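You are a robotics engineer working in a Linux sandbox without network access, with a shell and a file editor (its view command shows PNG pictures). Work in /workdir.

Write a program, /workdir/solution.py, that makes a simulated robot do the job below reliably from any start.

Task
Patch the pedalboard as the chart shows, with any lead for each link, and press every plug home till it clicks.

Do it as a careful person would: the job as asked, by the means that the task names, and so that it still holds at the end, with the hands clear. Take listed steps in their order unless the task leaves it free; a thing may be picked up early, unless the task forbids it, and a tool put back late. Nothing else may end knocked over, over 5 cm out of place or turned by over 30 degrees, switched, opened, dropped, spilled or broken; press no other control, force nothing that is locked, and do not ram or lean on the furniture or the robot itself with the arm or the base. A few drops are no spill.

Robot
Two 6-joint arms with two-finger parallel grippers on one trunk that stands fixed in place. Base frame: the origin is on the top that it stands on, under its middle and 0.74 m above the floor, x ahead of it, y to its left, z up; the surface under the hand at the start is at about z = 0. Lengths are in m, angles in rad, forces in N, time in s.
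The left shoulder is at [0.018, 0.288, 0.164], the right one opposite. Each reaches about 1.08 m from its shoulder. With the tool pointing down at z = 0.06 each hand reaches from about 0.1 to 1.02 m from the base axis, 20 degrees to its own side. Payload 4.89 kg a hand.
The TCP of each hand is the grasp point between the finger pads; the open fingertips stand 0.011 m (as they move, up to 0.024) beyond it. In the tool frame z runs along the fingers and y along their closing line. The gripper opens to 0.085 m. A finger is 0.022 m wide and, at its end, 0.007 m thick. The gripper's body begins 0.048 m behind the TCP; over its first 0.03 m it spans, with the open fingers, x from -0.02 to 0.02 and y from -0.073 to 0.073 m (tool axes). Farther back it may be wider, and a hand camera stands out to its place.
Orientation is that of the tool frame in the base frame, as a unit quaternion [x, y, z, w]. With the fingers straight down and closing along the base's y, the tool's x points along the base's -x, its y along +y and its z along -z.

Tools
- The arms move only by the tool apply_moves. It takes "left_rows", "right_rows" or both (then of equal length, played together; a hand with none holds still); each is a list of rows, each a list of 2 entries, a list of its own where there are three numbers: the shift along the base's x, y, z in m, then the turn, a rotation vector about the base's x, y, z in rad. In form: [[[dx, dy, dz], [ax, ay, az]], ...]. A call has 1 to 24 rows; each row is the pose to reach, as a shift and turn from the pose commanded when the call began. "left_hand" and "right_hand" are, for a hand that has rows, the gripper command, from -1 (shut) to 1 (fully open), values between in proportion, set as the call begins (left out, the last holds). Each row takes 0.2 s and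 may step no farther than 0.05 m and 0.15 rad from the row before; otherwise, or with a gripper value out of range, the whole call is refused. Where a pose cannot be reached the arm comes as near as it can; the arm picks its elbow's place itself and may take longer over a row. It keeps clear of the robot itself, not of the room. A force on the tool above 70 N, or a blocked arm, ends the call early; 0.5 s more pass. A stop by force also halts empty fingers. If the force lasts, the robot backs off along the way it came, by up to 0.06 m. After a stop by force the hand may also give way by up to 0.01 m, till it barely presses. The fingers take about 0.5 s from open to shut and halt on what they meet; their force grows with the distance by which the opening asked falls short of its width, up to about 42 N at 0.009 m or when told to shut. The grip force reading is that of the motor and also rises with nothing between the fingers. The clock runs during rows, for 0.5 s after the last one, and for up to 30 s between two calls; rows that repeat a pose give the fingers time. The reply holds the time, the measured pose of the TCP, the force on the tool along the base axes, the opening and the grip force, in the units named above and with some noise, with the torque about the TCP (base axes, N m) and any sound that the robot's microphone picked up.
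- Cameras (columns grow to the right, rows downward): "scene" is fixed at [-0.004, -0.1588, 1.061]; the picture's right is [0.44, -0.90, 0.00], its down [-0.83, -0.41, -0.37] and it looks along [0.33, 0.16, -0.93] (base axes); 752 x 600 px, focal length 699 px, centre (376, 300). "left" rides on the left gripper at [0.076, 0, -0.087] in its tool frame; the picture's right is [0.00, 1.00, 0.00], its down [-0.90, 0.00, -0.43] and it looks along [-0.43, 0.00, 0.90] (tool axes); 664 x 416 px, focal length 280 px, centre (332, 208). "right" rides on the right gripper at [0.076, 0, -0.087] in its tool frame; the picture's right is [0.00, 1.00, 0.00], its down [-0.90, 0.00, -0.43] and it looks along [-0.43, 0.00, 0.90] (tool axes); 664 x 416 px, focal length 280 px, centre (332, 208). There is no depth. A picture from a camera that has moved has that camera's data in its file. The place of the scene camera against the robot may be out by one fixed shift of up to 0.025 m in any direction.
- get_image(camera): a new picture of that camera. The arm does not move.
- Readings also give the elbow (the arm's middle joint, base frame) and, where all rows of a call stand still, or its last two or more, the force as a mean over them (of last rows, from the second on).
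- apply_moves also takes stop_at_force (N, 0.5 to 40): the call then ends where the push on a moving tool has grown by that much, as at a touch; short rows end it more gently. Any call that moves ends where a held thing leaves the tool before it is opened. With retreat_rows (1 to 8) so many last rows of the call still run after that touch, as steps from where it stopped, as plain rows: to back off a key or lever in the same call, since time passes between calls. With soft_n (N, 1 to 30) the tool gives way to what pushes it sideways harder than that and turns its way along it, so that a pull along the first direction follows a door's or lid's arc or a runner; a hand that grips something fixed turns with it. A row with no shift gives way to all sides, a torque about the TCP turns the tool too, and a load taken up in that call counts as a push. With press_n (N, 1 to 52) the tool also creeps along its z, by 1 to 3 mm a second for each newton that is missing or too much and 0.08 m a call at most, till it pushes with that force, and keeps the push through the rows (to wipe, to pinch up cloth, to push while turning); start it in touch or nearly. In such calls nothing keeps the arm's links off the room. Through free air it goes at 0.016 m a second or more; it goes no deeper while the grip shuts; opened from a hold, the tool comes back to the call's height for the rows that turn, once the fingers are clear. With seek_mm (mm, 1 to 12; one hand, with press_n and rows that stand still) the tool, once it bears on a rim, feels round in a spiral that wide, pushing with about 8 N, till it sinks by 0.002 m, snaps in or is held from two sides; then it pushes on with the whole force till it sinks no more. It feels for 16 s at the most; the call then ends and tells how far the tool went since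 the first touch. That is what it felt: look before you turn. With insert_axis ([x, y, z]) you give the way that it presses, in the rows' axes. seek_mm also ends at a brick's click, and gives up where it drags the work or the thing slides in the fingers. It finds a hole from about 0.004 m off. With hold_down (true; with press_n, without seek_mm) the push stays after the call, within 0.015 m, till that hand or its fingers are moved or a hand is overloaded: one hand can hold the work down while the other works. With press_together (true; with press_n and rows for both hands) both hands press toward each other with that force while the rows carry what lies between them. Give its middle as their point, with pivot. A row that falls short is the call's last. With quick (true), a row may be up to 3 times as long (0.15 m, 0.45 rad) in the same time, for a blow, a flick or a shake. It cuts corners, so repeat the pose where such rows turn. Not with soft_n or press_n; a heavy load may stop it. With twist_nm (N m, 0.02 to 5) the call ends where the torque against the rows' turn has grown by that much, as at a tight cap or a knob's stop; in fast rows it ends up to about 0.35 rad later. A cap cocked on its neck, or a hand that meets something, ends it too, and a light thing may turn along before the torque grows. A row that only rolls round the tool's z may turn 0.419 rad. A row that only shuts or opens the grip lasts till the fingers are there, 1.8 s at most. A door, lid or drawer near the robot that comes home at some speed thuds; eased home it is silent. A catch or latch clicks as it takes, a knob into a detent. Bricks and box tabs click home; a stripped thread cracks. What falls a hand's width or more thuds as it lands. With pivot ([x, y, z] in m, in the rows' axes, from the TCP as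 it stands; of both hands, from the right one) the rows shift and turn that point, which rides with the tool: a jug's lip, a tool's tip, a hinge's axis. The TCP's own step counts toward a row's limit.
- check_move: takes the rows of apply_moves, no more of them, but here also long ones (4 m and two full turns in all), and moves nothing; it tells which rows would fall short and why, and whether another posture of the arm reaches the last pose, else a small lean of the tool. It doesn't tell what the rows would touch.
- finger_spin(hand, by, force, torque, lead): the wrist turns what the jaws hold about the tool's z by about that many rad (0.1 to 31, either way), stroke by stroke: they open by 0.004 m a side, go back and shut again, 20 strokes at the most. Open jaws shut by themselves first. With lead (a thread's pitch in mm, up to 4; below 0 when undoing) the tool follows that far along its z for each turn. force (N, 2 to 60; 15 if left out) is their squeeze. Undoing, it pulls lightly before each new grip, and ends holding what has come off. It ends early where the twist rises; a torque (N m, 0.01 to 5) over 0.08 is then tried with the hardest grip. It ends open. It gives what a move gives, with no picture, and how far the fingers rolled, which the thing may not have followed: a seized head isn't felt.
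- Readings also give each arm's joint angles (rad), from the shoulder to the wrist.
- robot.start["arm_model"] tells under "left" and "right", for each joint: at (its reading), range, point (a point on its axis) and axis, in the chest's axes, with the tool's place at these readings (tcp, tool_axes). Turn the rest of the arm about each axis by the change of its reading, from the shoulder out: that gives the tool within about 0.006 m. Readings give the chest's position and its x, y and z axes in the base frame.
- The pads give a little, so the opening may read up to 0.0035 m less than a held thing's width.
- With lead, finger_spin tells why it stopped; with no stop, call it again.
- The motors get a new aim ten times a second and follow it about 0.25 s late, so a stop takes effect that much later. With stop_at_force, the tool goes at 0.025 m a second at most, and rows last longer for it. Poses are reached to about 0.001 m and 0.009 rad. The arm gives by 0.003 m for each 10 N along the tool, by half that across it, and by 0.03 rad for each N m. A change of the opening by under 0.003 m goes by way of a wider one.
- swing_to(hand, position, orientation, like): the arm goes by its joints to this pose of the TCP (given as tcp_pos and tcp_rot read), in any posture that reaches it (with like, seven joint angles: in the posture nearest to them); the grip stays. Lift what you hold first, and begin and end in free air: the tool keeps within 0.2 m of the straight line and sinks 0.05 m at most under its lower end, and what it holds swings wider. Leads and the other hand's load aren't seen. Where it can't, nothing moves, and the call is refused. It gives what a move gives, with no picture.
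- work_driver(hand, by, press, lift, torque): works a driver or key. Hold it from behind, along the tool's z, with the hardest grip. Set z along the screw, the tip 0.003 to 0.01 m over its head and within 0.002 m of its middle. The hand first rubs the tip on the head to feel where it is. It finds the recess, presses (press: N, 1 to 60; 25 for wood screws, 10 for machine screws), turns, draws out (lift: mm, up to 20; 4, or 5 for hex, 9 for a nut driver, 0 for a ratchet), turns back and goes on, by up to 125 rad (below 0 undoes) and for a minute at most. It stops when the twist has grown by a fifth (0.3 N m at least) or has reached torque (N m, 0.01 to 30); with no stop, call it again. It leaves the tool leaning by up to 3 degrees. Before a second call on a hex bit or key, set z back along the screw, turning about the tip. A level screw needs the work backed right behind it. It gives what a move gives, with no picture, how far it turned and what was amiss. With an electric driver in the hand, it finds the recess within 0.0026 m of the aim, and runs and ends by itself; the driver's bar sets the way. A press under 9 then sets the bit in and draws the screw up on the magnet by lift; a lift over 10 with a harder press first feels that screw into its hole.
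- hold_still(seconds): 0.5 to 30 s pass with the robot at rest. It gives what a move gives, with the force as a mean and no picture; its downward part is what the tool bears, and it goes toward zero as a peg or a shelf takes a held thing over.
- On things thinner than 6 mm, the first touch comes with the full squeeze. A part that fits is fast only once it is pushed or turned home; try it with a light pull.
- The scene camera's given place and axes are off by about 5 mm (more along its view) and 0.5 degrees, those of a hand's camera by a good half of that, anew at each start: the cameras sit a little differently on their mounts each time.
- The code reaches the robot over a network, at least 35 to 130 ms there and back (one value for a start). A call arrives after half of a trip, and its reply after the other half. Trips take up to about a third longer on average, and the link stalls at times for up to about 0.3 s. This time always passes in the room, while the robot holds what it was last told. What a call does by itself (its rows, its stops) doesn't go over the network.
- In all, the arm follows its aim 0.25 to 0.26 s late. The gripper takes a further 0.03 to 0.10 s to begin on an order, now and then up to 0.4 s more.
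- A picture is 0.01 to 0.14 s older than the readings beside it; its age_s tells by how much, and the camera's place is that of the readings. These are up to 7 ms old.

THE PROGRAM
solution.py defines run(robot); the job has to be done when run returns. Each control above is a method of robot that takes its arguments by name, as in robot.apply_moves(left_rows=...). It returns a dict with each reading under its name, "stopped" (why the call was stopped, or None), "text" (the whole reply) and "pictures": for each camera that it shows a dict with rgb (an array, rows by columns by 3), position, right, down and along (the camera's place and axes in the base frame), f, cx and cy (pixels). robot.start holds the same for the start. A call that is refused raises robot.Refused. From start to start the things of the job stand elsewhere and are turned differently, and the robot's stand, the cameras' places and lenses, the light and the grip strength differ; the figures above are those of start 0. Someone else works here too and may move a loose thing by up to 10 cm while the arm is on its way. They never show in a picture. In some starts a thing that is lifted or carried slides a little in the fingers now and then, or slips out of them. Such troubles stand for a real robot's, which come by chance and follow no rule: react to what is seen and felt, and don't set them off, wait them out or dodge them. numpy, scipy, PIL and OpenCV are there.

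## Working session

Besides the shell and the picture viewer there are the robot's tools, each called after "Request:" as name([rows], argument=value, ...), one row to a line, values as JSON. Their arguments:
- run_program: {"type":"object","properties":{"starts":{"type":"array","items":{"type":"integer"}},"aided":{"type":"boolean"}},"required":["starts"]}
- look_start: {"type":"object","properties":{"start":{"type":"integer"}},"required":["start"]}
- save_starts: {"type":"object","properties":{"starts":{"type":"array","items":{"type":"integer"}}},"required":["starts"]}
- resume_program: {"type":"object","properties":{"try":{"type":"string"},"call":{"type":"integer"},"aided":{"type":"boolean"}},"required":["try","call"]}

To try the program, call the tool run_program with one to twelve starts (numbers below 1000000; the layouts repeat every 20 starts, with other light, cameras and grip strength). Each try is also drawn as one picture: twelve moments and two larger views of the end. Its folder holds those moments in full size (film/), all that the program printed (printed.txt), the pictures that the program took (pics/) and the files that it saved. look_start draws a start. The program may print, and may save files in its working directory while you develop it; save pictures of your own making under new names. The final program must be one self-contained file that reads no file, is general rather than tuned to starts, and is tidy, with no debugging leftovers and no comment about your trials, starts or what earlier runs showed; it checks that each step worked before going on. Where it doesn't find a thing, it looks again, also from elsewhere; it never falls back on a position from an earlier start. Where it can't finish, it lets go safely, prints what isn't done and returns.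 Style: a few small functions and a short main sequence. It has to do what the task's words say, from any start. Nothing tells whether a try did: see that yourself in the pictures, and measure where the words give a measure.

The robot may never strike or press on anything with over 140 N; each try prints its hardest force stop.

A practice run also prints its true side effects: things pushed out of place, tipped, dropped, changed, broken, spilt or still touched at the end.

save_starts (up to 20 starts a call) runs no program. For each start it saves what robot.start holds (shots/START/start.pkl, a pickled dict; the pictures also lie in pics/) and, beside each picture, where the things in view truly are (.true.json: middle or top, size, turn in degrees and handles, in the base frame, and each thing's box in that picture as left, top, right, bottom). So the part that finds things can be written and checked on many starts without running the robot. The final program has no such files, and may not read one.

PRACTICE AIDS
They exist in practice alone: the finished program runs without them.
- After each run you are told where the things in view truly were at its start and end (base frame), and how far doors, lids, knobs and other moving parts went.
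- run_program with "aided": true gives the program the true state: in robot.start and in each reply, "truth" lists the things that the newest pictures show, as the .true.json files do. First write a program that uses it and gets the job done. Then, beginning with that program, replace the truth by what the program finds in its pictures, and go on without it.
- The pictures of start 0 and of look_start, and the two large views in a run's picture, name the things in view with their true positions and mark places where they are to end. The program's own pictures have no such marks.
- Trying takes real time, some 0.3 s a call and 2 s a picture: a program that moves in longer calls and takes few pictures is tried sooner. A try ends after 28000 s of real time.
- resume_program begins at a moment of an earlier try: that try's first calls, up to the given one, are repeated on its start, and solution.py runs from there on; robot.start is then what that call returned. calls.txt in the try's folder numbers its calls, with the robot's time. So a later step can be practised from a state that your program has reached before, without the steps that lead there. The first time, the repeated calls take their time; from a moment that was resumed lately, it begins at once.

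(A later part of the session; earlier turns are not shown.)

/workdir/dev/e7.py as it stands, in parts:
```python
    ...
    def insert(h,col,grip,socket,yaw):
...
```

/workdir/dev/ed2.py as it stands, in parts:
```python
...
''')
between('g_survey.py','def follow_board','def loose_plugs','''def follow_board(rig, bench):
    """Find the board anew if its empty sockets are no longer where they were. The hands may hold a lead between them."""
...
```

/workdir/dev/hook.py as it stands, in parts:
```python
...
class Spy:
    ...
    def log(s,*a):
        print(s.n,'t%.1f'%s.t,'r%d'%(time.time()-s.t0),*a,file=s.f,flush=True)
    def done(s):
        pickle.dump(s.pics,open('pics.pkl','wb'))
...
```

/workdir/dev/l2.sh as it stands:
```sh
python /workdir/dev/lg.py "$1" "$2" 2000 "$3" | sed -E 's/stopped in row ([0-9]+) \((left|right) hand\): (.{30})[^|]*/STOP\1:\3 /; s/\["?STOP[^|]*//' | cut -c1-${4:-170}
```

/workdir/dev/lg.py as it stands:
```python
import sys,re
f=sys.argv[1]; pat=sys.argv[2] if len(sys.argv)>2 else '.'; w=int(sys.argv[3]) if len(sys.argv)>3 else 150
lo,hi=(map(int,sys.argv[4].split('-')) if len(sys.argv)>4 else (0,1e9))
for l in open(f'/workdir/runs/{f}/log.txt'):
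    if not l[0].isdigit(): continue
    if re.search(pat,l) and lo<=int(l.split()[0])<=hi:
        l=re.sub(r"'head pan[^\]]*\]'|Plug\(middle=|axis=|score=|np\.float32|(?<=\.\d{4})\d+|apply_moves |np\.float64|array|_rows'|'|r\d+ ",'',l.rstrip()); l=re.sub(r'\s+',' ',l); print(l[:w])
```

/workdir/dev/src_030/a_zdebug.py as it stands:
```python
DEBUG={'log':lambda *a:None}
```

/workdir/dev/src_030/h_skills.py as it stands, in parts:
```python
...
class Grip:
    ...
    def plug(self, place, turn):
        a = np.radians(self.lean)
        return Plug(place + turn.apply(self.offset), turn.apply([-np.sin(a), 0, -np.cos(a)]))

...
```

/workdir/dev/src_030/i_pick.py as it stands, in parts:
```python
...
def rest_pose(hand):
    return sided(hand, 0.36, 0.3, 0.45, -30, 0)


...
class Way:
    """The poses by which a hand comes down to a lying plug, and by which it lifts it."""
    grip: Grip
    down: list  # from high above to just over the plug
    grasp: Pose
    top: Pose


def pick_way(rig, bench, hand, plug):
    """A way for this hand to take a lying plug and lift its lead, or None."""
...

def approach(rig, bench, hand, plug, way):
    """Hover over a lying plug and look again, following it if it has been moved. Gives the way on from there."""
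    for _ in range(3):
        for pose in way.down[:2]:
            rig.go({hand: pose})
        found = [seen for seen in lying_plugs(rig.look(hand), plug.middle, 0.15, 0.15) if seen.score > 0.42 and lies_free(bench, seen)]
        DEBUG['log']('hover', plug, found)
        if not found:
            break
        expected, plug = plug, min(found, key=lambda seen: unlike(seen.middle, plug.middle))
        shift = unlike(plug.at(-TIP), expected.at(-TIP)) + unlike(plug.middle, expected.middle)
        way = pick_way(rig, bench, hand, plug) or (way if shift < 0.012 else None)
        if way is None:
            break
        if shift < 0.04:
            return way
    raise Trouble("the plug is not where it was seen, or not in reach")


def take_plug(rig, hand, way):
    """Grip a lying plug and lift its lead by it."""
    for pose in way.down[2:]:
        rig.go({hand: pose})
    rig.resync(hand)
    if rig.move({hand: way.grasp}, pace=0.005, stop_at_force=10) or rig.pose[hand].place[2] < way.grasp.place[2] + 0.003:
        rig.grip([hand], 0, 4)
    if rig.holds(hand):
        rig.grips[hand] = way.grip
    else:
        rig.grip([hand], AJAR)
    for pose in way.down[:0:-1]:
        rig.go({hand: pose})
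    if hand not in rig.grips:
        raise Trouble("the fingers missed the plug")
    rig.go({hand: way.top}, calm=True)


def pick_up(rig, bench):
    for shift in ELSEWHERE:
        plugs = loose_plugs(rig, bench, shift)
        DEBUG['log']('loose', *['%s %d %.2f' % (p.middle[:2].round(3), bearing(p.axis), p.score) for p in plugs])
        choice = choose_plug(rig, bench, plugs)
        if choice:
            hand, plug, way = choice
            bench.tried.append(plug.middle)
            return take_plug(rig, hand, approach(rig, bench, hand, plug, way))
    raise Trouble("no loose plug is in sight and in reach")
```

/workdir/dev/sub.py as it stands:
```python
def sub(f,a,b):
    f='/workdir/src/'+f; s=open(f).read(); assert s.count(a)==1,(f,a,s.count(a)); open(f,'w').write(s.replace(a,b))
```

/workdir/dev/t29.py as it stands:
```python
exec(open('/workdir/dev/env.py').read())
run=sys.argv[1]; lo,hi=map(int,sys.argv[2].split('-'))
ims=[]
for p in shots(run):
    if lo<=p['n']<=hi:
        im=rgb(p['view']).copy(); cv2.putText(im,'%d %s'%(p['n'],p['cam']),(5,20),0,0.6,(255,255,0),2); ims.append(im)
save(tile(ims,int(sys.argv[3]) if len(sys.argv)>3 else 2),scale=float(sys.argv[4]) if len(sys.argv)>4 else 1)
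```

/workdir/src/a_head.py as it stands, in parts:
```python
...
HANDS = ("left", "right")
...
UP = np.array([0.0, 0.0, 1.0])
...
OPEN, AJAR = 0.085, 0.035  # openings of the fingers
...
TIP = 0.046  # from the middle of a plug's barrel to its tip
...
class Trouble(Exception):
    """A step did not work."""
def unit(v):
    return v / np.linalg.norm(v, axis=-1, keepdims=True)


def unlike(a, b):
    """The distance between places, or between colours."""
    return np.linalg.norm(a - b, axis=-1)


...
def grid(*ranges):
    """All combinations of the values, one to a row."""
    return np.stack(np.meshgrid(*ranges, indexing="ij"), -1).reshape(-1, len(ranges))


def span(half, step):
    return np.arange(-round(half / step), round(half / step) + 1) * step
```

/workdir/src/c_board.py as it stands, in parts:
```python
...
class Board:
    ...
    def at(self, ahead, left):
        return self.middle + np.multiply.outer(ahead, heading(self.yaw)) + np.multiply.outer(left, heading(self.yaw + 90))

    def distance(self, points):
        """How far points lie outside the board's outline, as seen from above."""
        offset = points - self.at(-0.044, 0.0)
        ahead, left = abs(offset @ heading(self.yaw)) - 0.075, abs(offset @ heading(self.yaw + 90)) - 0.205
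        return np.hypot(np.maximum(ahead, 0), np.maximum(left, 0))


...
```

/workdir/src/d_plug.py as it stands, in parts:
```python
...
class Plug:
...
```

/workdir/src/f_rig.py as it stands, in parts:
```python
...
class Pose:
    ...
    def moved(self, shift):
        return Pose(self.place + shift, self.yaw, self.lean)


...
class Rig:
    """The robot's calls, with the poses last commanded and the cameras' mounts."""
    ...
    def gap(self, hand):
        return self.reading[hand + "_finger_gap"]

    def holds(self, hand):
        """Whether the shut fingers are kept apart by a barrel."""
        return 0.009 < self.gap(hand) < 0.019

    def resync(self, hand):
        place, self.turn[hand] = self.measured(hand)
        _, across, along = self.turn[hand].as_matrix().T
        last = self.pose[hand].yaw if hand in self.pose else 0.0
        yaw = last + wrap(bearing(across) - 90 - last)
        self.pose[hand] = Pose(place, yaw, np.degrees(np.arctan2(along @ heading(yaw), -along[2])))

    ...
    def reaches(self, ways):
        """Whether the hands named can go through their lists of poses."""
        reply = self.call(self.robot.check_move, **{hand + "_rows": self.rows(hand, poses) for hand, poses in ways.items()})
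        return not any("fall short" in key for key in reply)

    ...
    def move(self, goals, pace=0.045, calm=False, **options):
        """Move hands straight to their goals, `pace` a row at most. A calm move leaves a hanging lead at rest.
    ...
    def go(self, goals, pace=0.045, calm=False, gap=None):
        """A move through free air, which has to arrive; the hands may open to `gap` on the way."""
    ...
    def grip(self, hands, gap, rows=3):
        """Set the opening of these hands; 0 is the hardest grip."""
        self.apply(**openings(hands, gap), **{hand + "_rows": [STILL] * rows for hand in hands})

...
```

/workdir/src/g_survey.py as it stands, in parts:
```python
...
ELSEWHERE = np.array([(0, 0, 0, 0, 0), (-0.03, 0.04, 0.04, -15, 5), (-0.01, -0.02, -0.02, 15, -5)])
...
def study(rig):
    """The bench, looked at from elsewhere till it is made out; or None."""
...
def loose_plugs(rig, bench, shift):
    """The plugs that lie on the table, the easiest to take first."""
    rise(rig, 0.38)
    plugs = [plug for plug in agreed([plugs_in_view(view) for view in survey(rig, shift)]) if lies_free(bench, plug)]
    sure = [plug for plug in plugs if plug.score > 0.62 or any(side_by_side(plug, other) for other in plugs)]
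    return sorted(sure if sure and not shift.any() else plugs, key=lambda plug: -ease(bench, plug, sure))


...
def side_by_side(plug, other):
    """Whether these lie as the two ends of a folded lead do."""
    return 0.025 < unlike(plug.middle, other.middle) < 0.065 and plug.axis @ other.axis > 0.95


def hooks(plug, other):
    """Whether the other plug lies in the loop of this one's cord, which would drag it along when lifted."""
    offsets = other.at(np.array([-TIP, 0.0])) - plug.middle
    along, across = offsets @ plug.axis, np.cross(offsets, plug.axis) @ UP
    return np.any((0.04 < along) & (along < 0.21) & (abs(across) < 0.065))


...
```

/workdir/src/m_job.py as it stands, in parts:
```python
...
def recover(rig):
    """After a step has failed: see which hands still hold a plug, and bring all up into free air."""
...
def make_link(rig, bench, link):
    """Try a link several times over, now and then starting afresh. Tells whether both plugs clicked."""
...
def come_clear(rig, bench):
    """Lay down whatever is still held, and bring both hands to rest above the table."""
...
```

```bash
cd /workdir && grep -n "TROUBLE" runs/032_start3/log.txt | cut -c1-100 | head -8; sh dev/l2.sh 032_start3 '.' 395-520 190 | grep -v "look_from\| pic " | cut -c1-190
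```

```text
210:176 t237.6 r429 TROUBLE the sockets are not where they were
530:437 t539.3 r896 TROUBLE the fingers missed the plug
566:470 t569.9 r927 TROUBLE the fingers missed the plug
611:512 t602.6 r961 TROUBLE the fingers missed the plug
656:554 t634.8 r993 TROUBLE the right hand fell short of its goal
659:556 t637.1 r995 TROUBLE the right hand fell short of its goal
662:558 t639.4 r996 TROUBLE the right hand fell short of its goal
665:560 t641.7 r998 TROUBLE the right hand fell short of its goal
395 t516.2 survey {left: 6, right: 6, left_hand: 1.0, right_hand: 1.0} | l [0.3292 0.1606 0.3997] F[0.0, -0.3, 0.3] g0.0851 | r [ 0.3286 -0.161 0.4014] F[-0.4, 0.4, 0.3] g0.0845
398 t517.9 survey {left: 5, right: 5, left_hand: 1.0, right_hand: 1.0} | l [0.2204 0.1605 0.3581] F[-0.3, 0.6, 0.2] g0.0851 | r [ 0.22 -0.1608 0.3604] F[-0.8, 0.6, 0.4] g0.0845
400 t517.9 loose [ 0.184 -0.235] -52 0.59
401 t525.3 choose_plug {left: 5, right: 5, left_hand: -0.1764, right_hand: -0.1764} | l [0.361 0.3018 0.4523] F[-0.2, 0.0, -0.3] g0.0352 | r [ 0.3551 -0.2995 0.4509] F[0.7, 0.6, 0.0] g0.0350
402 t525.3 pick_way check_move {right: 6} ["right hand would fall short: row 3, 4, 5, 6 (row 3: the arm would meet the robots body; short by 0.07 m and 0.0 rad; no clear posture reaches the 
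403 t525.3 pick_way check_move {right: 6} ["right hand would fall short: row 2, 3, 4, 5, 6 (row 2: the arm would meet the robots body; short by 0.032 m and 0.0 rad; no clear posture reaches 
404 t525.3 pick_way check_move {right: 6} ["right hand would fall short: row 5, 6 (row 5: the arm would meet the robots body; short by 0.025 m and 0.0 rad; no clear posture reaches the last 
405 t525.3 pick_way check_move {right: 6} ["right hand would fall short: row 2, 3, 4, 5, 6 (row 2: the arm would meet the robots body; short by 0.046 m and 0.0 rad; another posture of the ar
406 t525.3 pick_way check_move {right: 6} ["right hand would fall short: row 6 (row 6: the arm would meet the robots body; short by 0.005 m and 0.0 rad; no clear posture reaches the last pos
407 t525.3 pick_way check_move {right: 6} [every row is in reach]
408 t525.3 pick_way check_move {right: 11} [every row is in reach]
409 t528.3 approach {right: 10} | r [ 0.1978 -0.2428 0.3786] F[-0.5, 0.7, 0.7] g0.0350
410 t530.1 approach {right: 6} | r [ 0.1938 -0.24 0.1527] F[0.0, -0.3, -0.7] g0.0350
411 t530.1 hover ([ 0.1841, -0.2346, 0.007 ]), ([ 0.6088, -0.7934, 0. ]), (0.5854)) [([ 0.1873, -0.2209, 0.007 ]), ([ 0.7604, -0.6494, 0. ]), (0.4393)), ([ 0.1814, -0.2366, 0.007 ]), ([ 0.59
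412 t530.1 pick_way check_move {right: 6} ["right hand would fall short: row 1, 2, 3, 4, 5, 6 (row 1: the arm would meet the robots body; short by 0.001 m and 0.227 rad; no clear posture rea
413 t530.1 pick_way check_move {right: 6} ["right hand would fall short: row 1, 2, 3, 4, 5, 6 (row 1: the arm would meet the robots body; short by 0.001 m and 0.244 rad; no clear posture rea
414 t530.1 pick_way check_move {right: 6} ["right hand would fall short: row 4, 5, 6 (row 4: the arm would meet the robots body; short by 0.012 m and 0.0 rad; no clear posture reaches the la
415 t530.1 pick_way check_move {right: 6} ["right hand would fall short: row 1, 2, 3, 4, 5, 6 (row 1: the arm would meet the robots body; short by 0.001 m and 0.314 rad; no clear posture rea
416 t530.1 pick_way check_move {right: 6} ["right hand would fall short: row 5, 6 (row 5: the arm would meet the robots body; short by 0.018 m and 0.0 rad; no clear posture reaches the last 
417 t530.1 pick_way check_move {right: 6} ["right hand would fall short: row 2, 3, 4, 5, 6 (row 2: the arm would meet the robots body; short by 0.006 m and 0.0 rad; another posture of the ar
418 t530.1 pick_way check_move {right: 6} ["right hand would fall short: row 4, 5, 6 (row 4: the arm would meet the robots body; short by 0.012 m and 0.0 rad; no clear posture reaches the la
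419 t530.1 pick_way check_move {right: 6} ["right hand would fall short: row 1 (row 1: the arm would meet the robots body; short by 0.001 m and 0.105 rad; another posture of the arm reaches 
420 t530.1 pick_way check_move {right: 6} ["right hand would fall short: row 1, 2, 3, 4, 5, 6 (row 1: the arm would meet the robots body; short by 0.001 m and 0.541 rad; no clear posture rea
421 t530.1 pick_way check_move {right: 6} ["right hand would fall short: row 1, 2, 3, 4, 5, 6 (row 1: the arm would meet the robots body; short by 0.001 m and 0.506 rad; no clear posture rea
422 t530.1 pick_way check_move {right: 6} ["right hand would fall short: row 4, 5, 6 (row 4: the arm would meet the robots body; short by 0.01 m and 0.0 rad; no clear posture reaches the las
423 t530.1 pick_way check_move {right: 6} ["right hand would fall short: row 1, 2, 3, 4, 5, 6 (row 1: the arm would meet the robots body; short by 0.001 m and 0.524 rad; no clear posture rea
424 t530.1 pick_way check_move {right: 6} ["right hand would fall short: row 1, 2, 3, 4, 5, 6 (row 1: the arm would meet the robots body; short by 0.001 m and 0.227 rad; no clear posture rea
425 t530.1 pick_way check_move {right: 6} ["right hand would fall short: row 1, 2, 3, 4, 5, 6 (row 1: the arm would meet the robots body; short by 0.001 m and 0.244 rad; no clear posture rea
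426 t530.1 pick_way check_move {right: 6} ["right hand would fall short: row 4, 5, 6 (row 4: the arm would meet the robots body; short by 0.014 m and 0.0 rad; no clear posture reaches the la
427 t530.1 pick_way check_move {right: 6} ["right hand would fall short: row 1, 2, 3, 4, 5, 6 (row 1: the arm would meet the robots body; short by 0.001 m and 0.314 rad; no clear posture rea
428 t530.1 pick_way check_move {right: 6} ["right hand would fall short: row 5, 6 (row 5: the arm would meet the robots body; short by 0.018 m and 0.0 rad; no clear posture reaches the last 
429 t530.1 pick_way check_move {right: 6} [every row is in reach]
430 t530.1 pick_way check_move {right: 11} [every row is in reach]
431 t532.7 take_plug {right: 3} | r [ 0.2447 -0.2852 0.0706] F[-0.8, -0.9, 0.0] g0.0350
432 t533.7 take_plug {right: 2} | r [ 0.1978 -0.2565 0.052 ] F[1.1, 0.6, 0.9] g0.0350
433 t535.4 take_plug {right: 5, stop_at_force: 10} STOP5:the force on the tool changed  | r [ 0.1981 -0.2532 0.0343] F[1.0, -1.1, 1.1] g0.0350
434 t536.6 take_plug {right_hand: -0.1764, right: 3} | r [ 0.1981 -0.2532 0.0343] F[0.6, -0.3, 1.4] g0.0350
435 t537.3 take_plug {right: 1} | r [ 0.1961 -0.25 0.0547] F[1.0, 0.2, -0.8] g0.0350
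436 t538.3 take_plug {right: 2} | r [ 0.2436 -0.2889 0.0712] F[-0.5, -0.9, 0.1] g0.0350
437 t539.3 take_plug {right: 2} | r [ 0.2426 -0.2872 0.1452] F[0.0, -0.4, 0.4] g0.0350
437 t539.3 TROUBLE the fingers missed the plug
438 t540.8 recover hold_still {seconds: 1.0}
439 t542.4 rise {right: 5} | r [ 0.2421 -0.2866 0.3532] F[-0.6, 0.6, 0.3] g0.0350
440 t544.9 recover {right: 10} | r [ 0.3613 -0.3028 0.449 ] F[0.1, -0.7, -1.7] g0.0350
441 t545.7 recover {left: 1} | l [0.3602 0.3003 0.4499] F[-0.4, -0.1, -0.1] g0.0352
442 t547.2 survey {left: 5, right: 5, left_hand: 1.0, right_hand: 1.0} | l [0.4221 0.381 0.3814] F[0.2, -0.5, 0.2] g0.0854 | r [ 0.4202 -0.3806 0.3811] F[0.1, 0.5, 0.1] g0.0848
445 t549.1 survey {left: 6, right: 6, left_hand: 1.0, right_hand: 1.0} | l [0.33 0.1623 0.4018] F[0.4, 0.0, 0.3] g0.0854 | r [ 0.3289 -0.1598 0.4008] F[0.0, 0.6, -0.9] g0.0848
448 t550.9 survey {left: 5, right: 5, left_hand: 1.0, right_hand: 1.0} | l [0.2195 0.162 0.3615] F[0.3, 0.4, 0.7] g0.0854 | r [ 0.2203 -0.1573 0.3593] F[0.6, -0.5, 0.8] g0.0848
450 t550.9 loose [ 0.192 -0.218] -45 0.54 [ 0.186 -0.234] -55 0.56
451 t557.8 choose_plug {left: 5, right: 5, left_hand: -0.1764, right_hand: -0.1764} | l [0.3614 0.301 0.452 ] F[0.1, -0.4, -0.2] g0.0353 | r [ 0.3642 -0.2989 0.4497] F[-0.3, 0.7, -0.4] g0.03
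452 t557.8 pick_way check_move {right: 6} ["right hand would fall short: row 5, 6 (row 5: the arm would meet the robots body; short by 0.003 m and 0.0 rad; no clear posture reaches the last 
453 t557.8 pick_way check_move {right: 6} ["right hand would fall short: row 3, 4, 5, 6 (row 3: the arm would meet the robots body; short by 0.072 m and 0.0 rad; another posture of the arm r
454 t557.8 pick_way check_move {right: 6} ["right hand would fall short: row 5, 6 (row 5: the arm would meet the robots body; short by 0.01 m and 0.0 rad; no clear posture reaches the last p
455 t557.8 pick_way check_move {right: 6} ["right hand would fall short: row 2, 3, 4, 5, 6 (row 2: the arm would meet the robots body; short by 0.01 m and 0.0 rad; another posture of the arm
456 t557.8 pick_way check_move {right: 6} [every row is in reach]
457 t557.8 pick_way check_move {right: 11} [every row is in reach]
458 t560.6 approach {right: 9} | r [ 0.1923 -0.2226 0.3831] F[0.2, -0.1, 0.1] g0.0353
459 t562.4 approach {right: 6} | r [ 0.198 -0.2208 0.1471] F[-0.5, 0.2, -0.5] g0.0353
460 t562.4 hover ([ 0.1917, -0.2185, 0.007 ]), ([ 0.7071, -0.7071, 0. ]), (0.5383)) [([ 0.1867, -0.2354, 0.007 ]), ([ 0.5446, -0.8387, 0. ]), (0.4379)), ([ 0.1915, -0.2174, 0.007 ]), ([ 0.72
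461 t562.4 pick_way check_move {right: 6} ["right hand would fall short: row 5, 6 (row 5: the arm would meet the robots body; short by 0.005 m and 0.0 rad; no clear posture reaches the last 
462 t562.4 pick_way check_move {right: 6} [every row is in reach]
463 t562.4 pick_way check_move {right: 11} [every row is in reach]
464 t564.0 take_plug {right: 3} | r [ 0.201 -0.2247 0.073 ] F[-1.0, 0.1, 0.3] g0.0353
465 t564.7 take_plug {right: 1} | r [ 0.1997 -0.2251 0.0528] F[-0.5, 0.1, -0.3] g0.0353
466 t566.3 take_plug {right: 5, stop_at_force: 10} STOP5:the force on the tool changed  | r [ 0.201 -0.2248 0.039 ] F[0.0, -0.3, 1.7] g0.0353
467 t567.5 take_plug {right_hand: -0.1764, right: 3} | r [ 0.2009 -0.2247 0.039 ] F[0.1, -0.5, 1.2] g0.0353
468 t568.2 take_plug {right: 1} | r [ 0.1996 -0.2259 0.0517] F[-0.1, 0.5, -0.1] g0.0350
469 t569.0 take_plug {right: 1} | r [ 0.2009 -0.2266 0.0722] F[1.6, 0.2, 0.4] g0.0350
470 t569.9 take_plug {right: 2} | r [ 0.199 -0.2284 0.1471] F[0.0, 0.3, 0.7] g0.0350
470 t569.9 TROUBLE the fingers missed the plug
471 t571.5 recover hold_still {seconds: 1.0}
472 t573.0 rise {right: 5} | r [ 0.197 -0.2278 0.3462] F[0.6, 0.2, -1.5] g0.0355
473 t575.8 recover {right: 11} | r [ 0.3623 -0.2987 0.4541] F[-0.5, 0.5, -0.7] g0.0352
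474 t576.6 recover {left: 1} | l [0.36 0.3004 0.4497] F[-0.6, -0.4, -0.5] g0.0353
475 t578.1 survey {left: 5, right: 5, left_hand: 1.0, right_hand: 1.0} | l [0.4197 0.3797 0.3811] F[0.3, 1.0, 0.8] g0.0852 | r [ 0.4219 -0.3799 0.3802] F[0.0, 0.2, 0.5] g0.0855
478 t580.2 survey {left: 6, right: 6, left_hand: 1.0, right_hand: 1.0} | l [0.3297 0.1592 0.3982] F[-0.4, -0.2, 0.3] g0.0852 | r [ 0.3315 -0.1614 0.4029] F[0.2, -0.8, 0.5] g0.0855
481 t581.9 survey {left: 5, right: 5, left_hand: 1.0, right_hand: 1.0} | l [0.2187 0.1619 0.3603] F[-0.7, 0.1, 0.1] g0.0852 | r [ 0.2211 -0.159 0.3584] F[0.5, 0.1, -0.2] g0.0855
483 t581.9 loose [ 0.183 -0.235] -53 0.57 [ 0.191 -0.218] -44 0.54
484 t588.9 choose_plug {left: 5, right: 5, left_hand: -0.1764, right_hand: -0.1764} | l [0.3595 0.301 0.4488] F[-0.9, 0.5, 0.8] g0.0357 | r [ 0.3607 -0.2999 0.4457] F[0.0, -0.3, 0.9] g0.0348
485 t588.9 pick_way check_move {right: 6} ["right hand would fall short: row 2, 3, 4, 5, 6 (row 2: the arm would meet the robots body; short by 0.008 m and 0.0 rad; no clear posture reaches 
486 t588.9 pick_way check_move {right: 6} ["right hand would fall short: row 2, 3, 4, 5, 6 (row 2: the arm would meet the robots body; short by 0.043 m and 0.0 rad; no clear posture reaches 
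487 t588.9 pick_way check_move {right: 6} ["right hand would fall short: row 5, 6 (row 5: the arm would meet the robots body; short by 0.026 m and 0.0 rad; no clear posture reaches the last 
488 t588.9 pick_way check_move {right: 6} ["right hand would fall short: row 2, 3, 4, 5, 6 (row 2: the arm would meet the robots body; short by 0.057 m and 0.0 rad; no clear posture reaches 
489 t588.9 pick_way check_move {right: 6} ["right hand would fall short: row 5, 6 (row 5: the arm would meet the robots body; short by 0.008 m and 0.0 rad; no clear posture reaches the last 
490 t588.9 pick_way check_move {right: 6} ["right hand would fall short: row 2, 3, 4, 5, 6 (row 2: the arm would meet the robots body; short by 0.003 m and 0.0 rad; another posture of the ar
491 t588.9 pick_way check_move {right: 6} ["right hand would fall short: row 5, 6 (row 5: the arm would meet the robots body; short by 0.028 m and 0.0 rad; no clear posture reaches the last 
492 t588.9 pick_way check_move {right: 6} [every row is in reach]
493 t588.9 pick_way check_move {right: 11} [every row is in reach]
494 t592.2 approach {right: 11} | r [ 0.2417 -0.2788 0.3809] F[0.2, 0.1, 0.6] g0.0348
495 t593.9 approach {right: 6} | r [ 0.2415 -0.2819 0.1446] F[0.4, 0.0, 1.2] g0.0348
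496 t593.9 hover ([ 0.1832, -0.2347, 0.007 ]), ([ 0.5983, -0.8013, 0. ]), (0.5660)) [([ 0.1878, -0.2212, 0.007 ]), ([ 0.7518, -0.6593, 0. ]), (0.4736)), ([ 0.1843, -0.2349, 0.007 ]), ([ 0.59
497 t593.9 pick_way check_move {right: 6} ["right hand would fall short: row 2, 3, 4, 5, 6 (row 2: the arm would meet the robots body; short by 0.02 m and 0.0 rad; no clear posture reaches t
498 t593.9 pick_way check_move {right: 6} ["right hand would fall short: row 2, 3, 4, 5, 6 (row 2: the arm would meet the robots body; short by 0.05 m and 0.0 rad; no clear posture reaches t
499 t593.9 pick_way check_move {right: 6} ["right hand would fall short: row 5, 6 (row 5: the arm would meet the robots body; short by 0.028 m and 0.0 rad; no clear posture reaches the last 
500 t593.9 pick_way check_move {right: 6} ["right hand would fall short: row 2, 3, 4, 5, 6 (row 2: the arm would meet the robots body; short by 0.055 m and 0.0 rad; no clear posture reaches 
501 t593.9 pick_way check_move {right: 6} ["right hand would fall short: row 5, 6 (row 5: the arm would meet the robots body; short by 0.007 m and 0.0 rad; no clear posture reaches the last 
502 t593.9 pick_way check_move {right: 6} ["right hand would fall short: row 3, 4, 5, 6 (row 3: the arm would meet the robots body; short by 0.075 m and 0.0 rad; another posture of the arm r
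503 t593.9 pick_way check_move {right: 6} ["right hand would fall short: row 5, 6 (row 5: the arm would meet the robots body; short by 0.028 m and 0.0 rad; no clear posture reaches the last 
504 t593.9 pick_way check_move {right: 6} [every row is in reach]
505 t593.9 pick_way check_move {right: 11} [every row is in reach]
506 t595.8 take_plug {right: 2} | r [ 0.2448 -0.2849 0.0721] F[-0.4, 0.9, 0.6] g0.0348
507 t596.7 take_plug {right: 2} | r [ 0.1989 -0.249 0.0554] F[-1.0, -0.6, 0.0] g0.0348
508 t598.8 take_plug {right: 6, stop_at_force: 10} STOP6:the force on the tool changed  | r [ 0.201 -0.2456 0.0312] F[-0.1, 0.0, 1.1] g0.0348
509 t600.0 take_plug {right_hand: -0.1764, right: 3} | r [ 0.2001 -0.2458 0.0314] F[0.0, -0.1, 0.2] g0.0348
510 t600.7 take_plug {right: 1} | r [ 0.1973 -0.2461 0.0516] F[-0.1, -0.1, -0.5] g0.0348
511 t601.7 take_plug {right: 2} | r [ 0.2448 -0.2832 0.0716] F[-0.2, 1.1, -1.0] g0.0348
512 t602.6 take_plug {right: 2} | r [ 0.2425 -0.282 0.1455] F[0.4, -0.2, -0.7] g0.0348
512 t602.6 TROUBLE the fingers missed the plug
513 t604.2 recover hold_still {seconds: 1.0}
514 t605.7 rise {right: 5} | r [ 0.2432 -0.2821 0.353 ] F[0.0, -0.7, 0.4] g0.0348
515 t608.5 recover {right: 11} | r [ 0.3606 -0.3009 0.4489] F[0.4, -0.6, 0.8] g0.0348
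516 t609.3 recover {left: 1} | l [0.3604 0.3011 0.4499] F[0.1, -0.1, -0.6] g0.0357
517 t610.8 survey {left: 5, right: 5, left_hand: 1.0, right_hand: 1.0} | l [0.4207 0.3814 0.3816] F[-0.2, -0.5, -0.5] g0.0854 | r [ 0.4207 -0.3815 0.3764] F[0.7, 0.4, -0.3] g0.0852
520 t612.7 survey {left: 6, right: 6, left_hand: 1.0, right_hand: 1.0} | l [0.3307 0.1594 0.4016] F[-0.9, -1.0, -0.7] g0.0854 | r [ 0.3291 -0.1558 0.4031] F[-0.7, 0.3, -0.1] g0.0852
```

View /workdir/runs/032_start3/film.png

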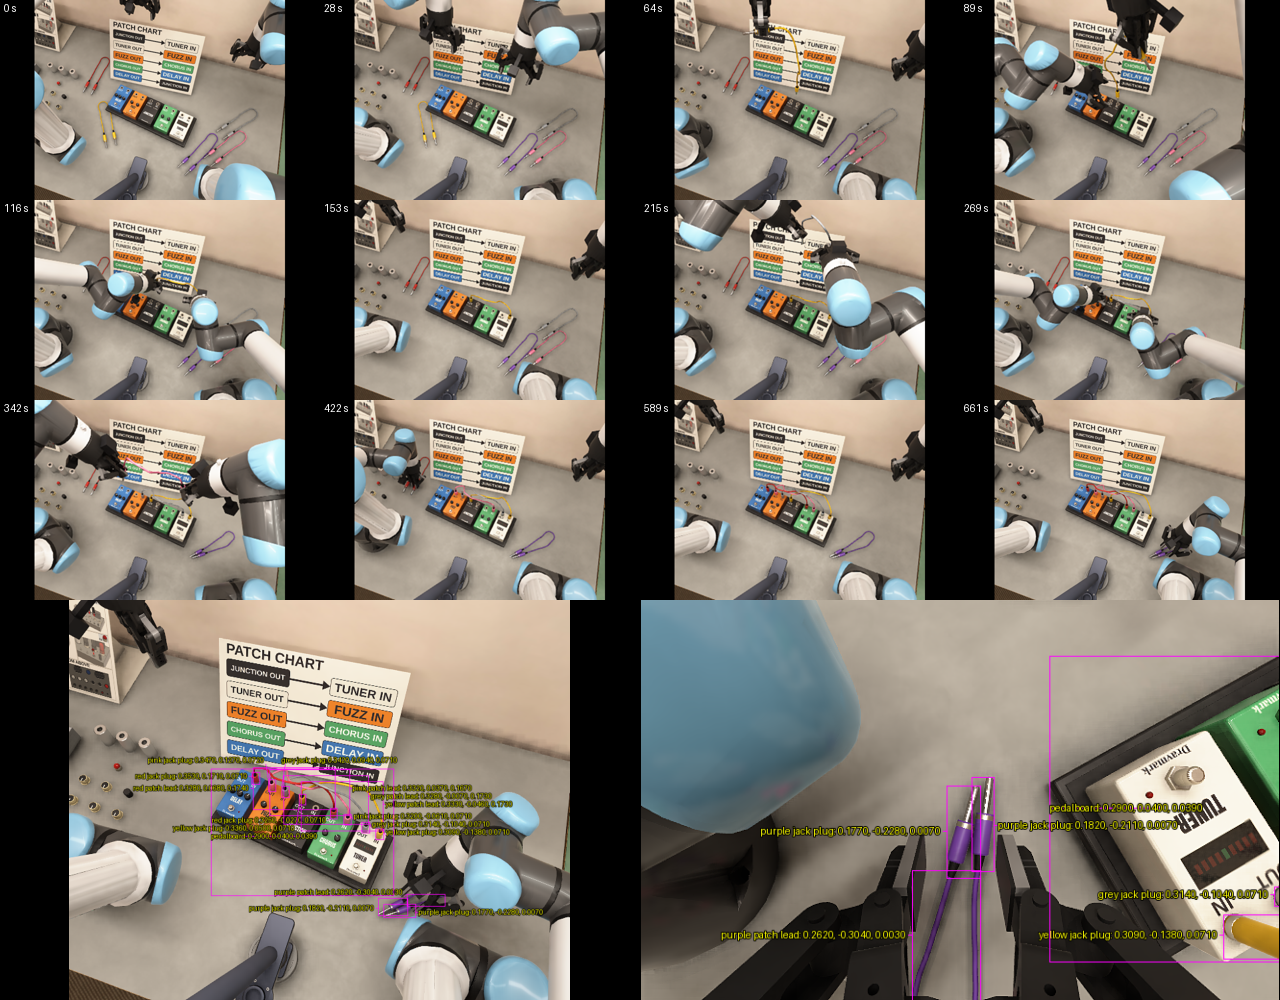

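```bash
cd /workdir && sh dev/l2.sh 032_start3 '.' 525-560 420 | grep -v "look_from\| pic " | cut -c1-420 | tail -32; grep -n "loose" runs/032_start3/log.txt | cut -c1-330 | head -5
```

```text
533 t621.5 pick_way check_move {right: 6} ["right hand would fall short: row 5, 6 (row 5: the arm would meet the robots body; short by 0.027 m and 0.0 rad; no clear posture reaches the last pose from here; it does with the tool turned by [-0.209, 0.157, 0.0] rad about the base axes)"]
534 t621.5 pick_way check_move {right: 6} [every row is in reach]
535 t621.5 pick_way check_move {right: 11} [every row is in reach]
536 t624.9 approach {right: 11} | r [ 0.2466 -0.2844 0.3818] F[0.0, -0.2, -0.5] g0.0347
537 t626.7 approach {right: 6} | r [ 0.244 -0.2852 0.1524] F[-0.1, -0.3, -1.2] g0.0347
538 t626.7 hover ([ 0.1842, -0.2364, 0.007 ]), ([ 0.5983, -0.8013, 0. ]), (0.5651)) [([ 0.1828, -0.2333, 0.007 ]), ([ 0.6191, -0.7853, 0. ]), (0.4854)), ([ 0.1866, -0.2204, 0.007 ]), ([ 0.7254, -0.6884, 0. ]), (0.4658))]
539 t626.7 pick_way check_move {right: 6} ["right hand would fall short: row 2, 3, 4, 5, 6 (row 2: the arm would meet the robots body; short by 0.015 m and 0.0 rad; no clear posture reaches the last pose from here; it does with the tool turned by [-0.157, 0.192, 0.07] rad about the base axes)"]
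540 t626.7 pick_way check_move {right: 6} ["right hand would fall short: row 2, 3, 4, 5, 6 (row 2: the arm would meet the robots body; short by 0.052 m and 0.0 rad; no clear posture reaches the last pose from here; it does with the tool turned by [-0.14, 0.175, 0.122] rad about the base axes)"]
541 t626.7 pick_way check_move {right: 6} ["right hand would fall short: row 4, 5, 6 (row 4: the arm would meet the robots body; short by 0.005 m and 0.0 rad; no clear posture reaches the last pose from here; it does with the tool turned by [-0.157, 0.209, 0.0] rad about the base axes)"]
542 t626.7 pick_way check_move {right: 6} ["right hand would fall short: row 2, 3, 4, 5, 6 (row 2: the arm would meet the robots body; short by 0.056 m and 0.0 rad; no clear posture reaches the last pose from here; it does with the tool turned by [-0.122, 0.157, 0.175] rad about the base axes)"]
543 t626.7 pick_way check_move {right: 6} ["right hand would fall short: row 5, 6 (row 5: the arm would meet the robots body; short by 0.011 m and 0.0 rad; no clear posture reaches the last pose from here; it does with the tool turned by [-0.209, 0.157, 0.07] rad about the base axes)"]
544 t626.7 pick_way check_move {right: 6} [every row is in reach]
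545 t626.7 pick_way check_move {right: 11} ["right hand would fall short: row 9, 10, 11 (row 9: the arm would meet the robots body; short by 0.031 m and 0.0 rad; another posture of the arm reaches the last pose)"]
546 t626.7 pick_way check_move {right: 11} ["right hand would fall short: row 9 (row 9: the arm would meet the robots body; short by 0.031 m and 0.0 rad; another posture of the arm reaches the last pose)"]
547 t626.7 pick_way check_move {right: 11} [every row is in reach]
548 t628.8 take_plug {right: 3} | r [ 0.1959 -0.2376 0.0722] F[0.2, -0.2, -0.1] g0.0347
549 t629.5 take_plug {right: 1} | r [ 0.1919 -0.2418 0.0536] F[-0.5, 0.1, 0.7] g0.0347
550 t631.4 take_plug {right: 6, stop_at_force: 10} STOP6:the force on the tool changed  | r [ 0.1945 -0.2422 0.0356] F[0.9, -0.1, 2.6] g0.0347
551 t632.5 take_plug {right_hand: -0.1764, right: 3} | r [ 0.1937 -0.2425 0.036 ] F[1.2, -0.3, 1.0] g0.0347
552 t633.3 take_plug {right: 1} | r [ 0.19 -0.2417 0.0526] F[0.5, 0.6, 0.5] g0.0347
553 t634.0 take_plug {right: 1} | r [ 0.189 -0.2416 0.0725] F[-0.9, -0.4, 0.2] g0.0347
554 t634.8 take_plug {right: 2} ["right hand out of reach, approached as far as the arm can: row 1 (row 1: the arm would meet the robots body; short by 0.005 m and 0.0 rad)"] | r [ 0.1905 -0.241 0.1069] F[-1.0, 0.3, -0.2] g0.0347
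554 t634.8 TROUBLE the right hand fell short of its goal
555 t636.4 recover hold_still {seconds: 1.0}
556 t637.1 rise {right: 6} ["right hand out of reach, approached as far as the arm can: row 1 (row 1: the arm would meet the robots body; short by 0.039 m and 0.0 rad)"] | r [ 0.1906 -0.2411 0.1069] F[0.0, 0.4, 0.8] g0.0347
556 t637.1 TROUBLE the right hand fell short of its goal
557 t638.7 recover hold_still {seconds: 1.0}
558 t639.4 rise {right: 6} ["right hand out of reach, approached as far as the arm can: row 1 (row 1: the arm would meet the robots body; short by 0.041 m and 0.0 rad)"] | r [ 0.1906 -0.2411 0.1069] F[0.0, -0.8, -0.3] g0.0347
558 t639.4 TROUBLE the right hand fell short of its goal
559 t641.0 recover hold_still {seconds: 1.0}
560 t641.7 rise {right: 6} ["right hand out of reach, approached as far as the arm can: row 1 (row 1: the arm would meet the robots body; short by 0.039 m and 0.0 rad)"] | r [ 0.1906 -0.2411 0.1069] F[0.1, 0.6, 0.3] g0.0347
560 t641.7 TROUBLE the right hand fell short of its goal
36:35 t33.4 r68 loose [0.144 0.163] 33 0.71 [ 0.343 -0.305] -38 0.68 [ 0.315 -0.339] -38 0.66 [0.346 0.351] 0 0.70 [0.345 0.395] 0 0.75 [0.119 0.199] 33 0.54 [ 0.209 -0.275] -39 0.72 [ 0.18 -0.31] -35 0.72 [ 0.138 -0.171] -32 0.66 [ 0.115 -0.209] -31 0.48
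138:117 t145.1 r281 loose [ 0.343 -0.304] -41 0.69 [ 0.315 -0.339] -37 0.64 [0.345 0.352] 0 0.77 [0.346 0.395] 0 0.73 [ 0.137 -0.173] -30 0.66 [ 0.208 -0.275] -39 0.70 [ 0.181 -0.311] -35 0.71 [ 0.113 -0.213] -29 0.44
263:216 t281.9 r498 loose [ 0.208 -0.275] -39 0.72 [ 0.179 -0.31 ] -35 0.70 [0.346 0.352] -3 0.70 [0.348 0.395] 0 0.73 [ 0.136 -0.173] -29 0.66 [ 0.114 -0.211] -29 0.45
383:313 t406.5 r695 loose [0.345 0.352] 0 0.72 [0.345 0.395] 0 0.73
491:400 t517.9 r876 loose [ 0.184 -0.235] -52 0.59
```

```bash
cd /workdir && export OMP_NUM_THREADS=1; grep -h "TROUBLE" runs/02[5-9]_*/log.txt runs/030_*/log.txt | cut -d' ' -f5- | sort | uniq -c | sort -rn; grep -l "missed the plug" runs/0*/log.txt; sh dev/l2.sh 032_start3 'take_plug|hover|approach' 216-245 150; python dev/t29.py 032_start3 215-245 2 0.9
```

```text
      9 a plug sits badly in the fingers
      7 no loose plug is in sight and in reach
      4 the plug is not where it was seen, or not in reach
      3 the fingers missed the plug
      2 the plug did not click home
      1 the sockets are out of reach with these grips
      1 the right hand fell short of its goal
      1 the plug did not enter its socket
runs/022_start43/log.txt
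runs/025_start60/log.txt
runs/027_start115/log.txt
runs/032_start3/log.txt
223 t292.6 approach {right: 11} | r [ 0.2602 -0.2172 0.3778] F[0.5, -1.5, 0.0] g0.0352
224 t294.3 approach {right: 6} | r [ 0.2671 -0.3232 0.1494] F[-0.4, -0.1, -0.4] g0.0352
225 t294.3 pic right approach
225 t294.3 hover ([ 0.208 , -0.2751, 0.007 ]), ([ 0.7688, -0.6394, 0. ]), (0.7171)) [([ 0.2062, -0.2764, 0.007 ]), ([ 0.7853, -0.6191, 0. ]), (0.5495)
231 t296.0 take_plug {right: 2} | r [ 0.2664 -0.3227 0.0707] F[0.1, 0.4, 0.0] g0.0352
232 t296.9 take_plug {right: 2} | r [ 0.217 -0.2859 0.0495] F[0.2, 0.1, 0.3] g0.0347
233 t298.5 take_plug {right: 5, stop_at_force: 10} | r [ 0.2204 -0.2866 0.0264] F[0.0, -0.6, 0.5] g0.0347
234 t300.1 take_plug {right_hand: -1.0, right: 4} | r [ 0.2206 -0.2869 0.0273] F[1.0, 0.9, 3.0] g0.0141
235 t300.8 take_plug {right: 1} | r [ 0.2204 -0.2865 0.0513] F[0.0, 0.2, -0.4] g0.0141
236 t301.8 take_plug {right: 2} | r [ 0.2672 -0.3215 0.0722] F[-0.6, -0.3, -0.4] g0.0141
237 t302.7 take_plug {right: 2} | r [ 0.2664 -0.3193 0.149 ] F[0.3, -0.5, -1.0] g0.0141
238 t307.3 take_plug {right: 20} | r [ 0.2693 -0.3282 0.5775] F[0.4, -0.4, -0.2] g0.0141
```

View /workdir/dev/a.png

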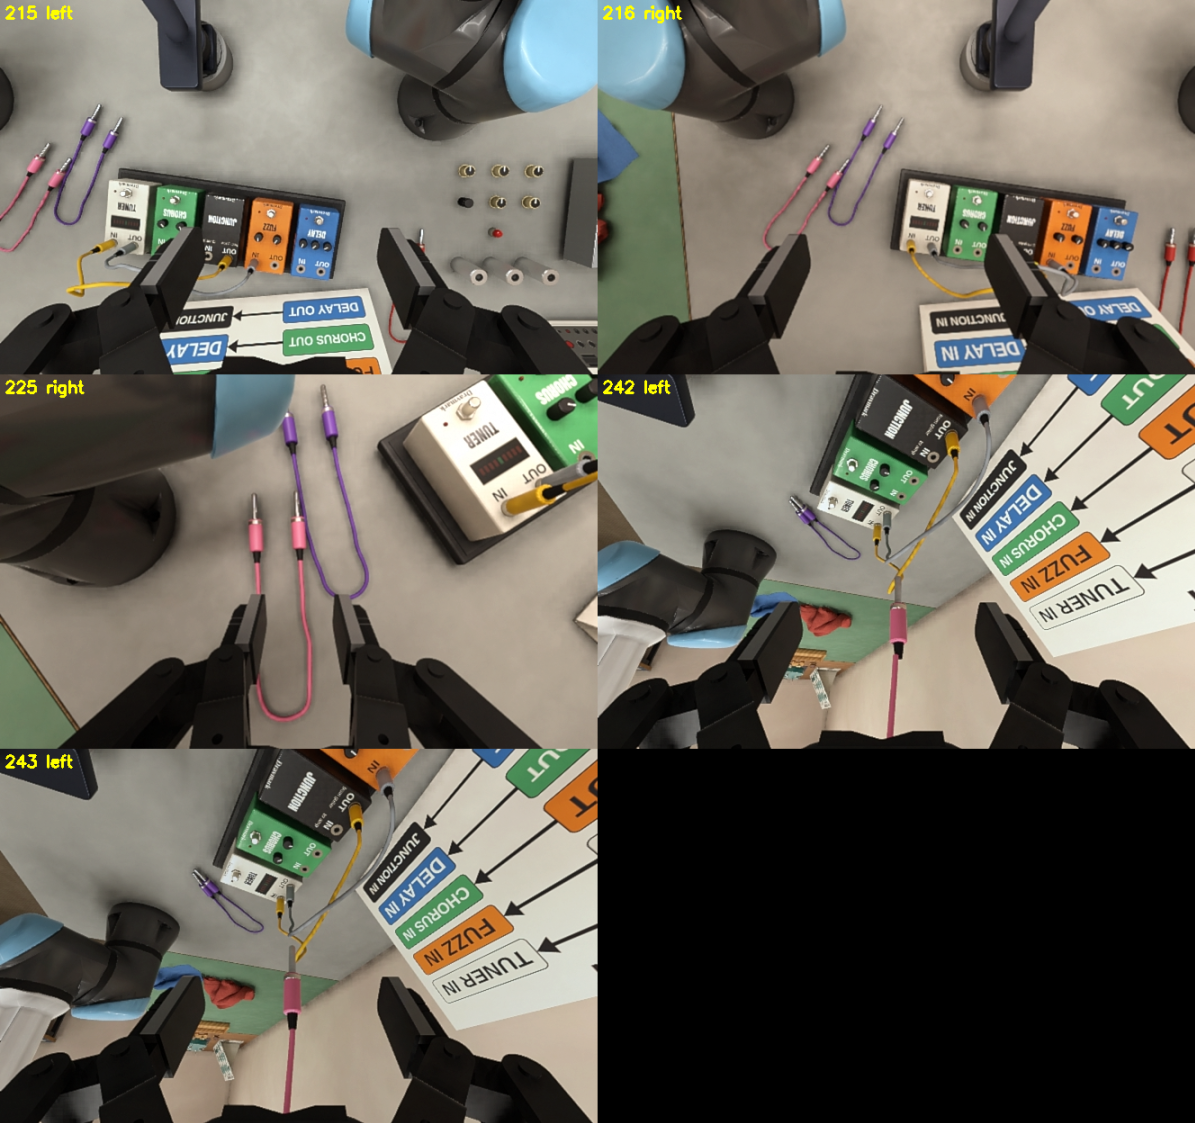

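```bash
cd /workdir && cat > dev/t34.py <<'EOF'
import re,glob,numpy as np,itertools
n=0
for f in sorted(glob.glob('/workdir/runs/0[23]*/log.txt')):
    for l in open(f):
        if ' hover ' in l:
            ms=[np.array([float(x) for x in m.split(',')]) for m in re.findall(r'middle=array\(\[([^\]]*)\]',l)]
            sc=[float(x) for x in re.findall(r'score=(?:np\.float\d+\()?([\d.]+)',l)]
            if len(ms)<2: continue
            n+=1
            k=min(range(1,len(ms)),key=lambda i:np.linalg.norm(ms[i]-ms[0]))
            for i in range(1,len(ms)):
                d=np.linalg.norm(ms[i]-ms[k])
                if 0<d<0.038: print(f.split('/')[-2],l.split()[0],'%.3f'%d,'%.2f %.2f'%(sc[k],sc[i]))
print(n)
EOF
python dev/t34.py; for r in 022_start43 025_start60 027_start115; do sh dev/l2.sh $r 'take_plug.*STOP|take_plug.*stopped|missed|take_plug.*-1.0' 0-999 150 | grep -B2 missed; done
```

```text
026_start86 222 0.034 0.53 0.49
026_start92 41 0.035 0.57 0.58
027_start112 41 0.035 0.57 0.57
027_start112 350 0.037 0.55 0.49
027_start115 41 0.030 0.49 0.48
027_start116 197 0.001 0.65 0.42
029_start129 139 0.002 0.66 0.42
029_start129 233 0.004 0.45 0.56
030_start152 211 0.034 0.56 0.59
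030_start152 374 0.038 0.55 0.52
031_start6 183 0.035 0.53 0.55
032_start3 411 0.017 0.42 0.44
032_start3 460 0.019 0.42 0.44
032_start3 496 0.014 0.46 0.47
032_start3 538 0.013 0.49 0.47
283
310 t296.6 take_plug {right: 6, stop_at_force: 10} STOP6:the force on the tool changed  | r [ 0.3278 -0.2608 0.0362] F[0.4, 0.4, 1.4] g0.0352
314 t300.4 take_plug {right: 2} | r [ 0.3262 -0.2607 0.1486] F[-1.0, -0.1, -0.3] g0.0353
314 t300.4 TROUBLE the fingers missed the plug
143 t159.5 take_plug {right: 1} | r [ 0.112 -0.2076 0.0538] F[0.0, -1.0, 0.2] g0.0135
237 t267.5 take_plug {right: 1} | r [ 0.2413 -0.4143 0.053 ] F[0.5, -1.0, -0.4] g0.0351
239 t269.3 TROUBLE the fingers missed the plug
264 t294.8 take_plug {right_hand: -1.0, right: 4} | r [ 0.2452 -0.459 0.0265] F[-0.6, -0.3, 0.4] g0.0140
356 t392.4 TROUBLE the fingers missed the plug
46 t45.9 take_plug {right: 5, stop_at_force: 10} STOP5:the force on the tool changed  | r [ 0.3102 -0.2142 0.0314] F[1.0, 2.3, 3.6] g0.0350
50 t49.8 take_plug {right: 2} | r [ 0.312 -0.2128 0.1481] F[-1.0, -0.9, -0.2] g0.0350
50 t49.8 TROUBLE the fingers missed the plug
```

```bash
cd /workdir && cat > dev/ed3.py <<'EOF'
import sys; sys.path.insert(0,'/workdir/dev')
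from sub import sub
def between(f,a,b,new):
    f='/workdir/src/'+f; s=open(f).read(); i=s.index(a); j=s.index(b,i) if b else len(s); open(f,'w').write(s[:i]+new+s[j:])
between('g_survey.py','def hooks',None,'''def by_cord(plug, points, width):
    """Whether any of the points lies within this width of the line that a lying plug's cord runs along."""
    offsets = points - plug.middle
    along, across = offsets @ plug.axis, np.cross(offsets, plug.axis) @ UP
    return np.any((0.04 < along) & (along < 0.21) & (abs(across) < width))


def ease(bench, plug, others):
    """How easy a plug is to take: its loop should drag no other plug along, and the fingers should catch nothing else."""
    tries = sum(unlike(place, plug.middle) < 0.015 for place in bench.tried)
    covered = any(by_cord(plug, other.at(np.array([-TIP, 0.0])), 0.065) for other in others)
    crowded = any(0 < unlike(plug.middle, other.middle) < 0.036 or by_cord(other, plug.middle, 0.028) for other in others)
    room = min(bench.board.distance(plug.middle), 0.08)
    return min(plug.score, 0.62) + 5 * room - 0.2 * abs(plug.middle[1]) - 0.3 * tries - 0.6 * covered - 0.25 * crowded


def rise(rig, height):
    """Raise the hands that are lower than this: straight up, or after a step aside where an arm is in its own way."""
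    steps = sorted(grid([0, 0.04, 0.08], span(0.08, 0.04), [0]), key=np.linalg.norm)
    for hand, pose in list(rig.pose.items()):
        if pose.place[2] < height - 0.02:
            ways = [[pose.moved(step), pose.moved(step + (height - pose.place[2]) * UP)] for step in steps]
            for goal in next((way for way in ways if rig.reaches({hand: way})), ways[0]):
                rig.go({hand: goal})


''')
sub('i_pick.py','''    top: Pose

''','''    top: Pose
    aside: np.ndarray = None  # the shift, where the plug is only to be drawn away from a neighbour

''')
sub('i_pick.py','''def approach(rig''','''def way_between(rig, bench, hand, plug, other):
    """A way that sets a finger down midway between a plug and its close neighbour.

    Where the barrels leave no room for that, it leads to the plug's cord, by which the two are to be parted.
    """
    def off_other(point):
        return point - other.at((point - other.middle) @ other.axis)

    away = unit(off_other(plug.middle))
    tight = off_other(plug.middle) @ away < 0.025
    place = plug.at(0.042 + max((other.middle - plug.middle) @ plug.axis, 0)) if tight else plug.middle
    way = pick_way(rig, bench, hand, Plug(place + max(0.021 - off_other(place) @ away / 2, 0) * away, plug.axis))
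    return replace(way, aside=0.025 * away + 0.003 * UP) if way and tight else way


def approach(rig''')
sub('i_pick.py','''        way = pick_way(rig, bench, hand, plug) or (way if shift < 0.012 else None)
''','''        close = [seen for seen in found if 0.009 < unlike(seen.middle, plug.middle) < 0.036]
        new = way_between(rig, bench, hand, plug, close[0]) if close else pick_way(rig, bench, hand, plug)
        way = new or (way if shift < 0.012 else None)
''')
between('i_pick.py','def take_plug','def pick_up','''def take_plug(rig, hand, way):
    """Grip a lying plug and lift its lead by it."""
    for pose in way.down[2:]:
        rig.go({hand: pose})
    rig.resync(hand)
    if rig.move({hand: way.grasp}, pace=0.005, stop_at_force=10) or rig.pose[hand].place[2] < way.grasp.place[2] + 0.003:
        rig.grip([hand], 0, 4)
        if way.aside is not None:
            rig.move({hand: way.grasp.moved(way.aside)}, pace=0.005, stop_at_force=8)
    if rig.holds(hand):
        rig.grips[hand] = way.grip
    else:
        rig.grip([hand], AJAR)
        rig.move({hand: rig.pose[hand].moved(0.025 * UP)})
    for pose in way.down[:0:-1]:
        rig.go({hand: pose})
    if hand not in rig.grips:
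        raise Trouble("the fingers missed the plug" if way.aside is None else "two plugs had to be parted first")
    rig.go({hand: way.top}, calm=True)


''')
EOF
python dev/ed3.py
cat > dev/fault2.py <<'EOF'
def run(robot):
    robot=Spy(robot); DEBUG['log']=robot.log
    rig=Rig(robot); bench=study(rig)
    plugs=loose_plugs(rig,bench,ELSEWHERE[0])
    pairs=[(a,b) for a,b in itertools.combinations(plugs,2) if side_by_side(a,b) and abs((a.middle-b.middle)@a.axis)<0.008 and abs(unlike(a.middle,b.middle)-0.044)<0.005]
    rig.go({hand: rest_pose(hand) for hand in HANDS}, gap=0.074)
    for k,(a,b) in enumerate(pairs):
        mid=Plug((a.middle+b.middle)/2,unit(a.axis+b.axis)); hand='left' if mid.middle[1]>0 else 'right'
        way=pick_way(rig,bench,hand,mid)
        if not way: continue
        try:
            for p in way.down: rig.go({hand:p},gap=0.074)
            if rig.move({hand:way.grasp},pace=0.005,stop_at_force=10): rig.grip([hand],[0.026,0.03,0.034,0.026,0.038][k%5],4); print('squeezed',mid.middle,rig.gap(hand))
            rig.grip([hand],0.06)
            for p in way.down[:0:-1]: rig.go({hand:p})
        except Trouble as e: print('setup',e)
        recover(rig)
    for link in bench.links:
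        if not make_link(rig,bench,link): print('FAILED'); break
        bench.made.append(link); print('made')
    come_clear(rig,bench)
    robot.done(); pickle.dump((bench.board.middle, bench.board.yaw, rig.mounts),open('calib.pkl','wb'))
EOF
sh dev/mk.sh dev/fault2.py
```

```text
(no output)
```

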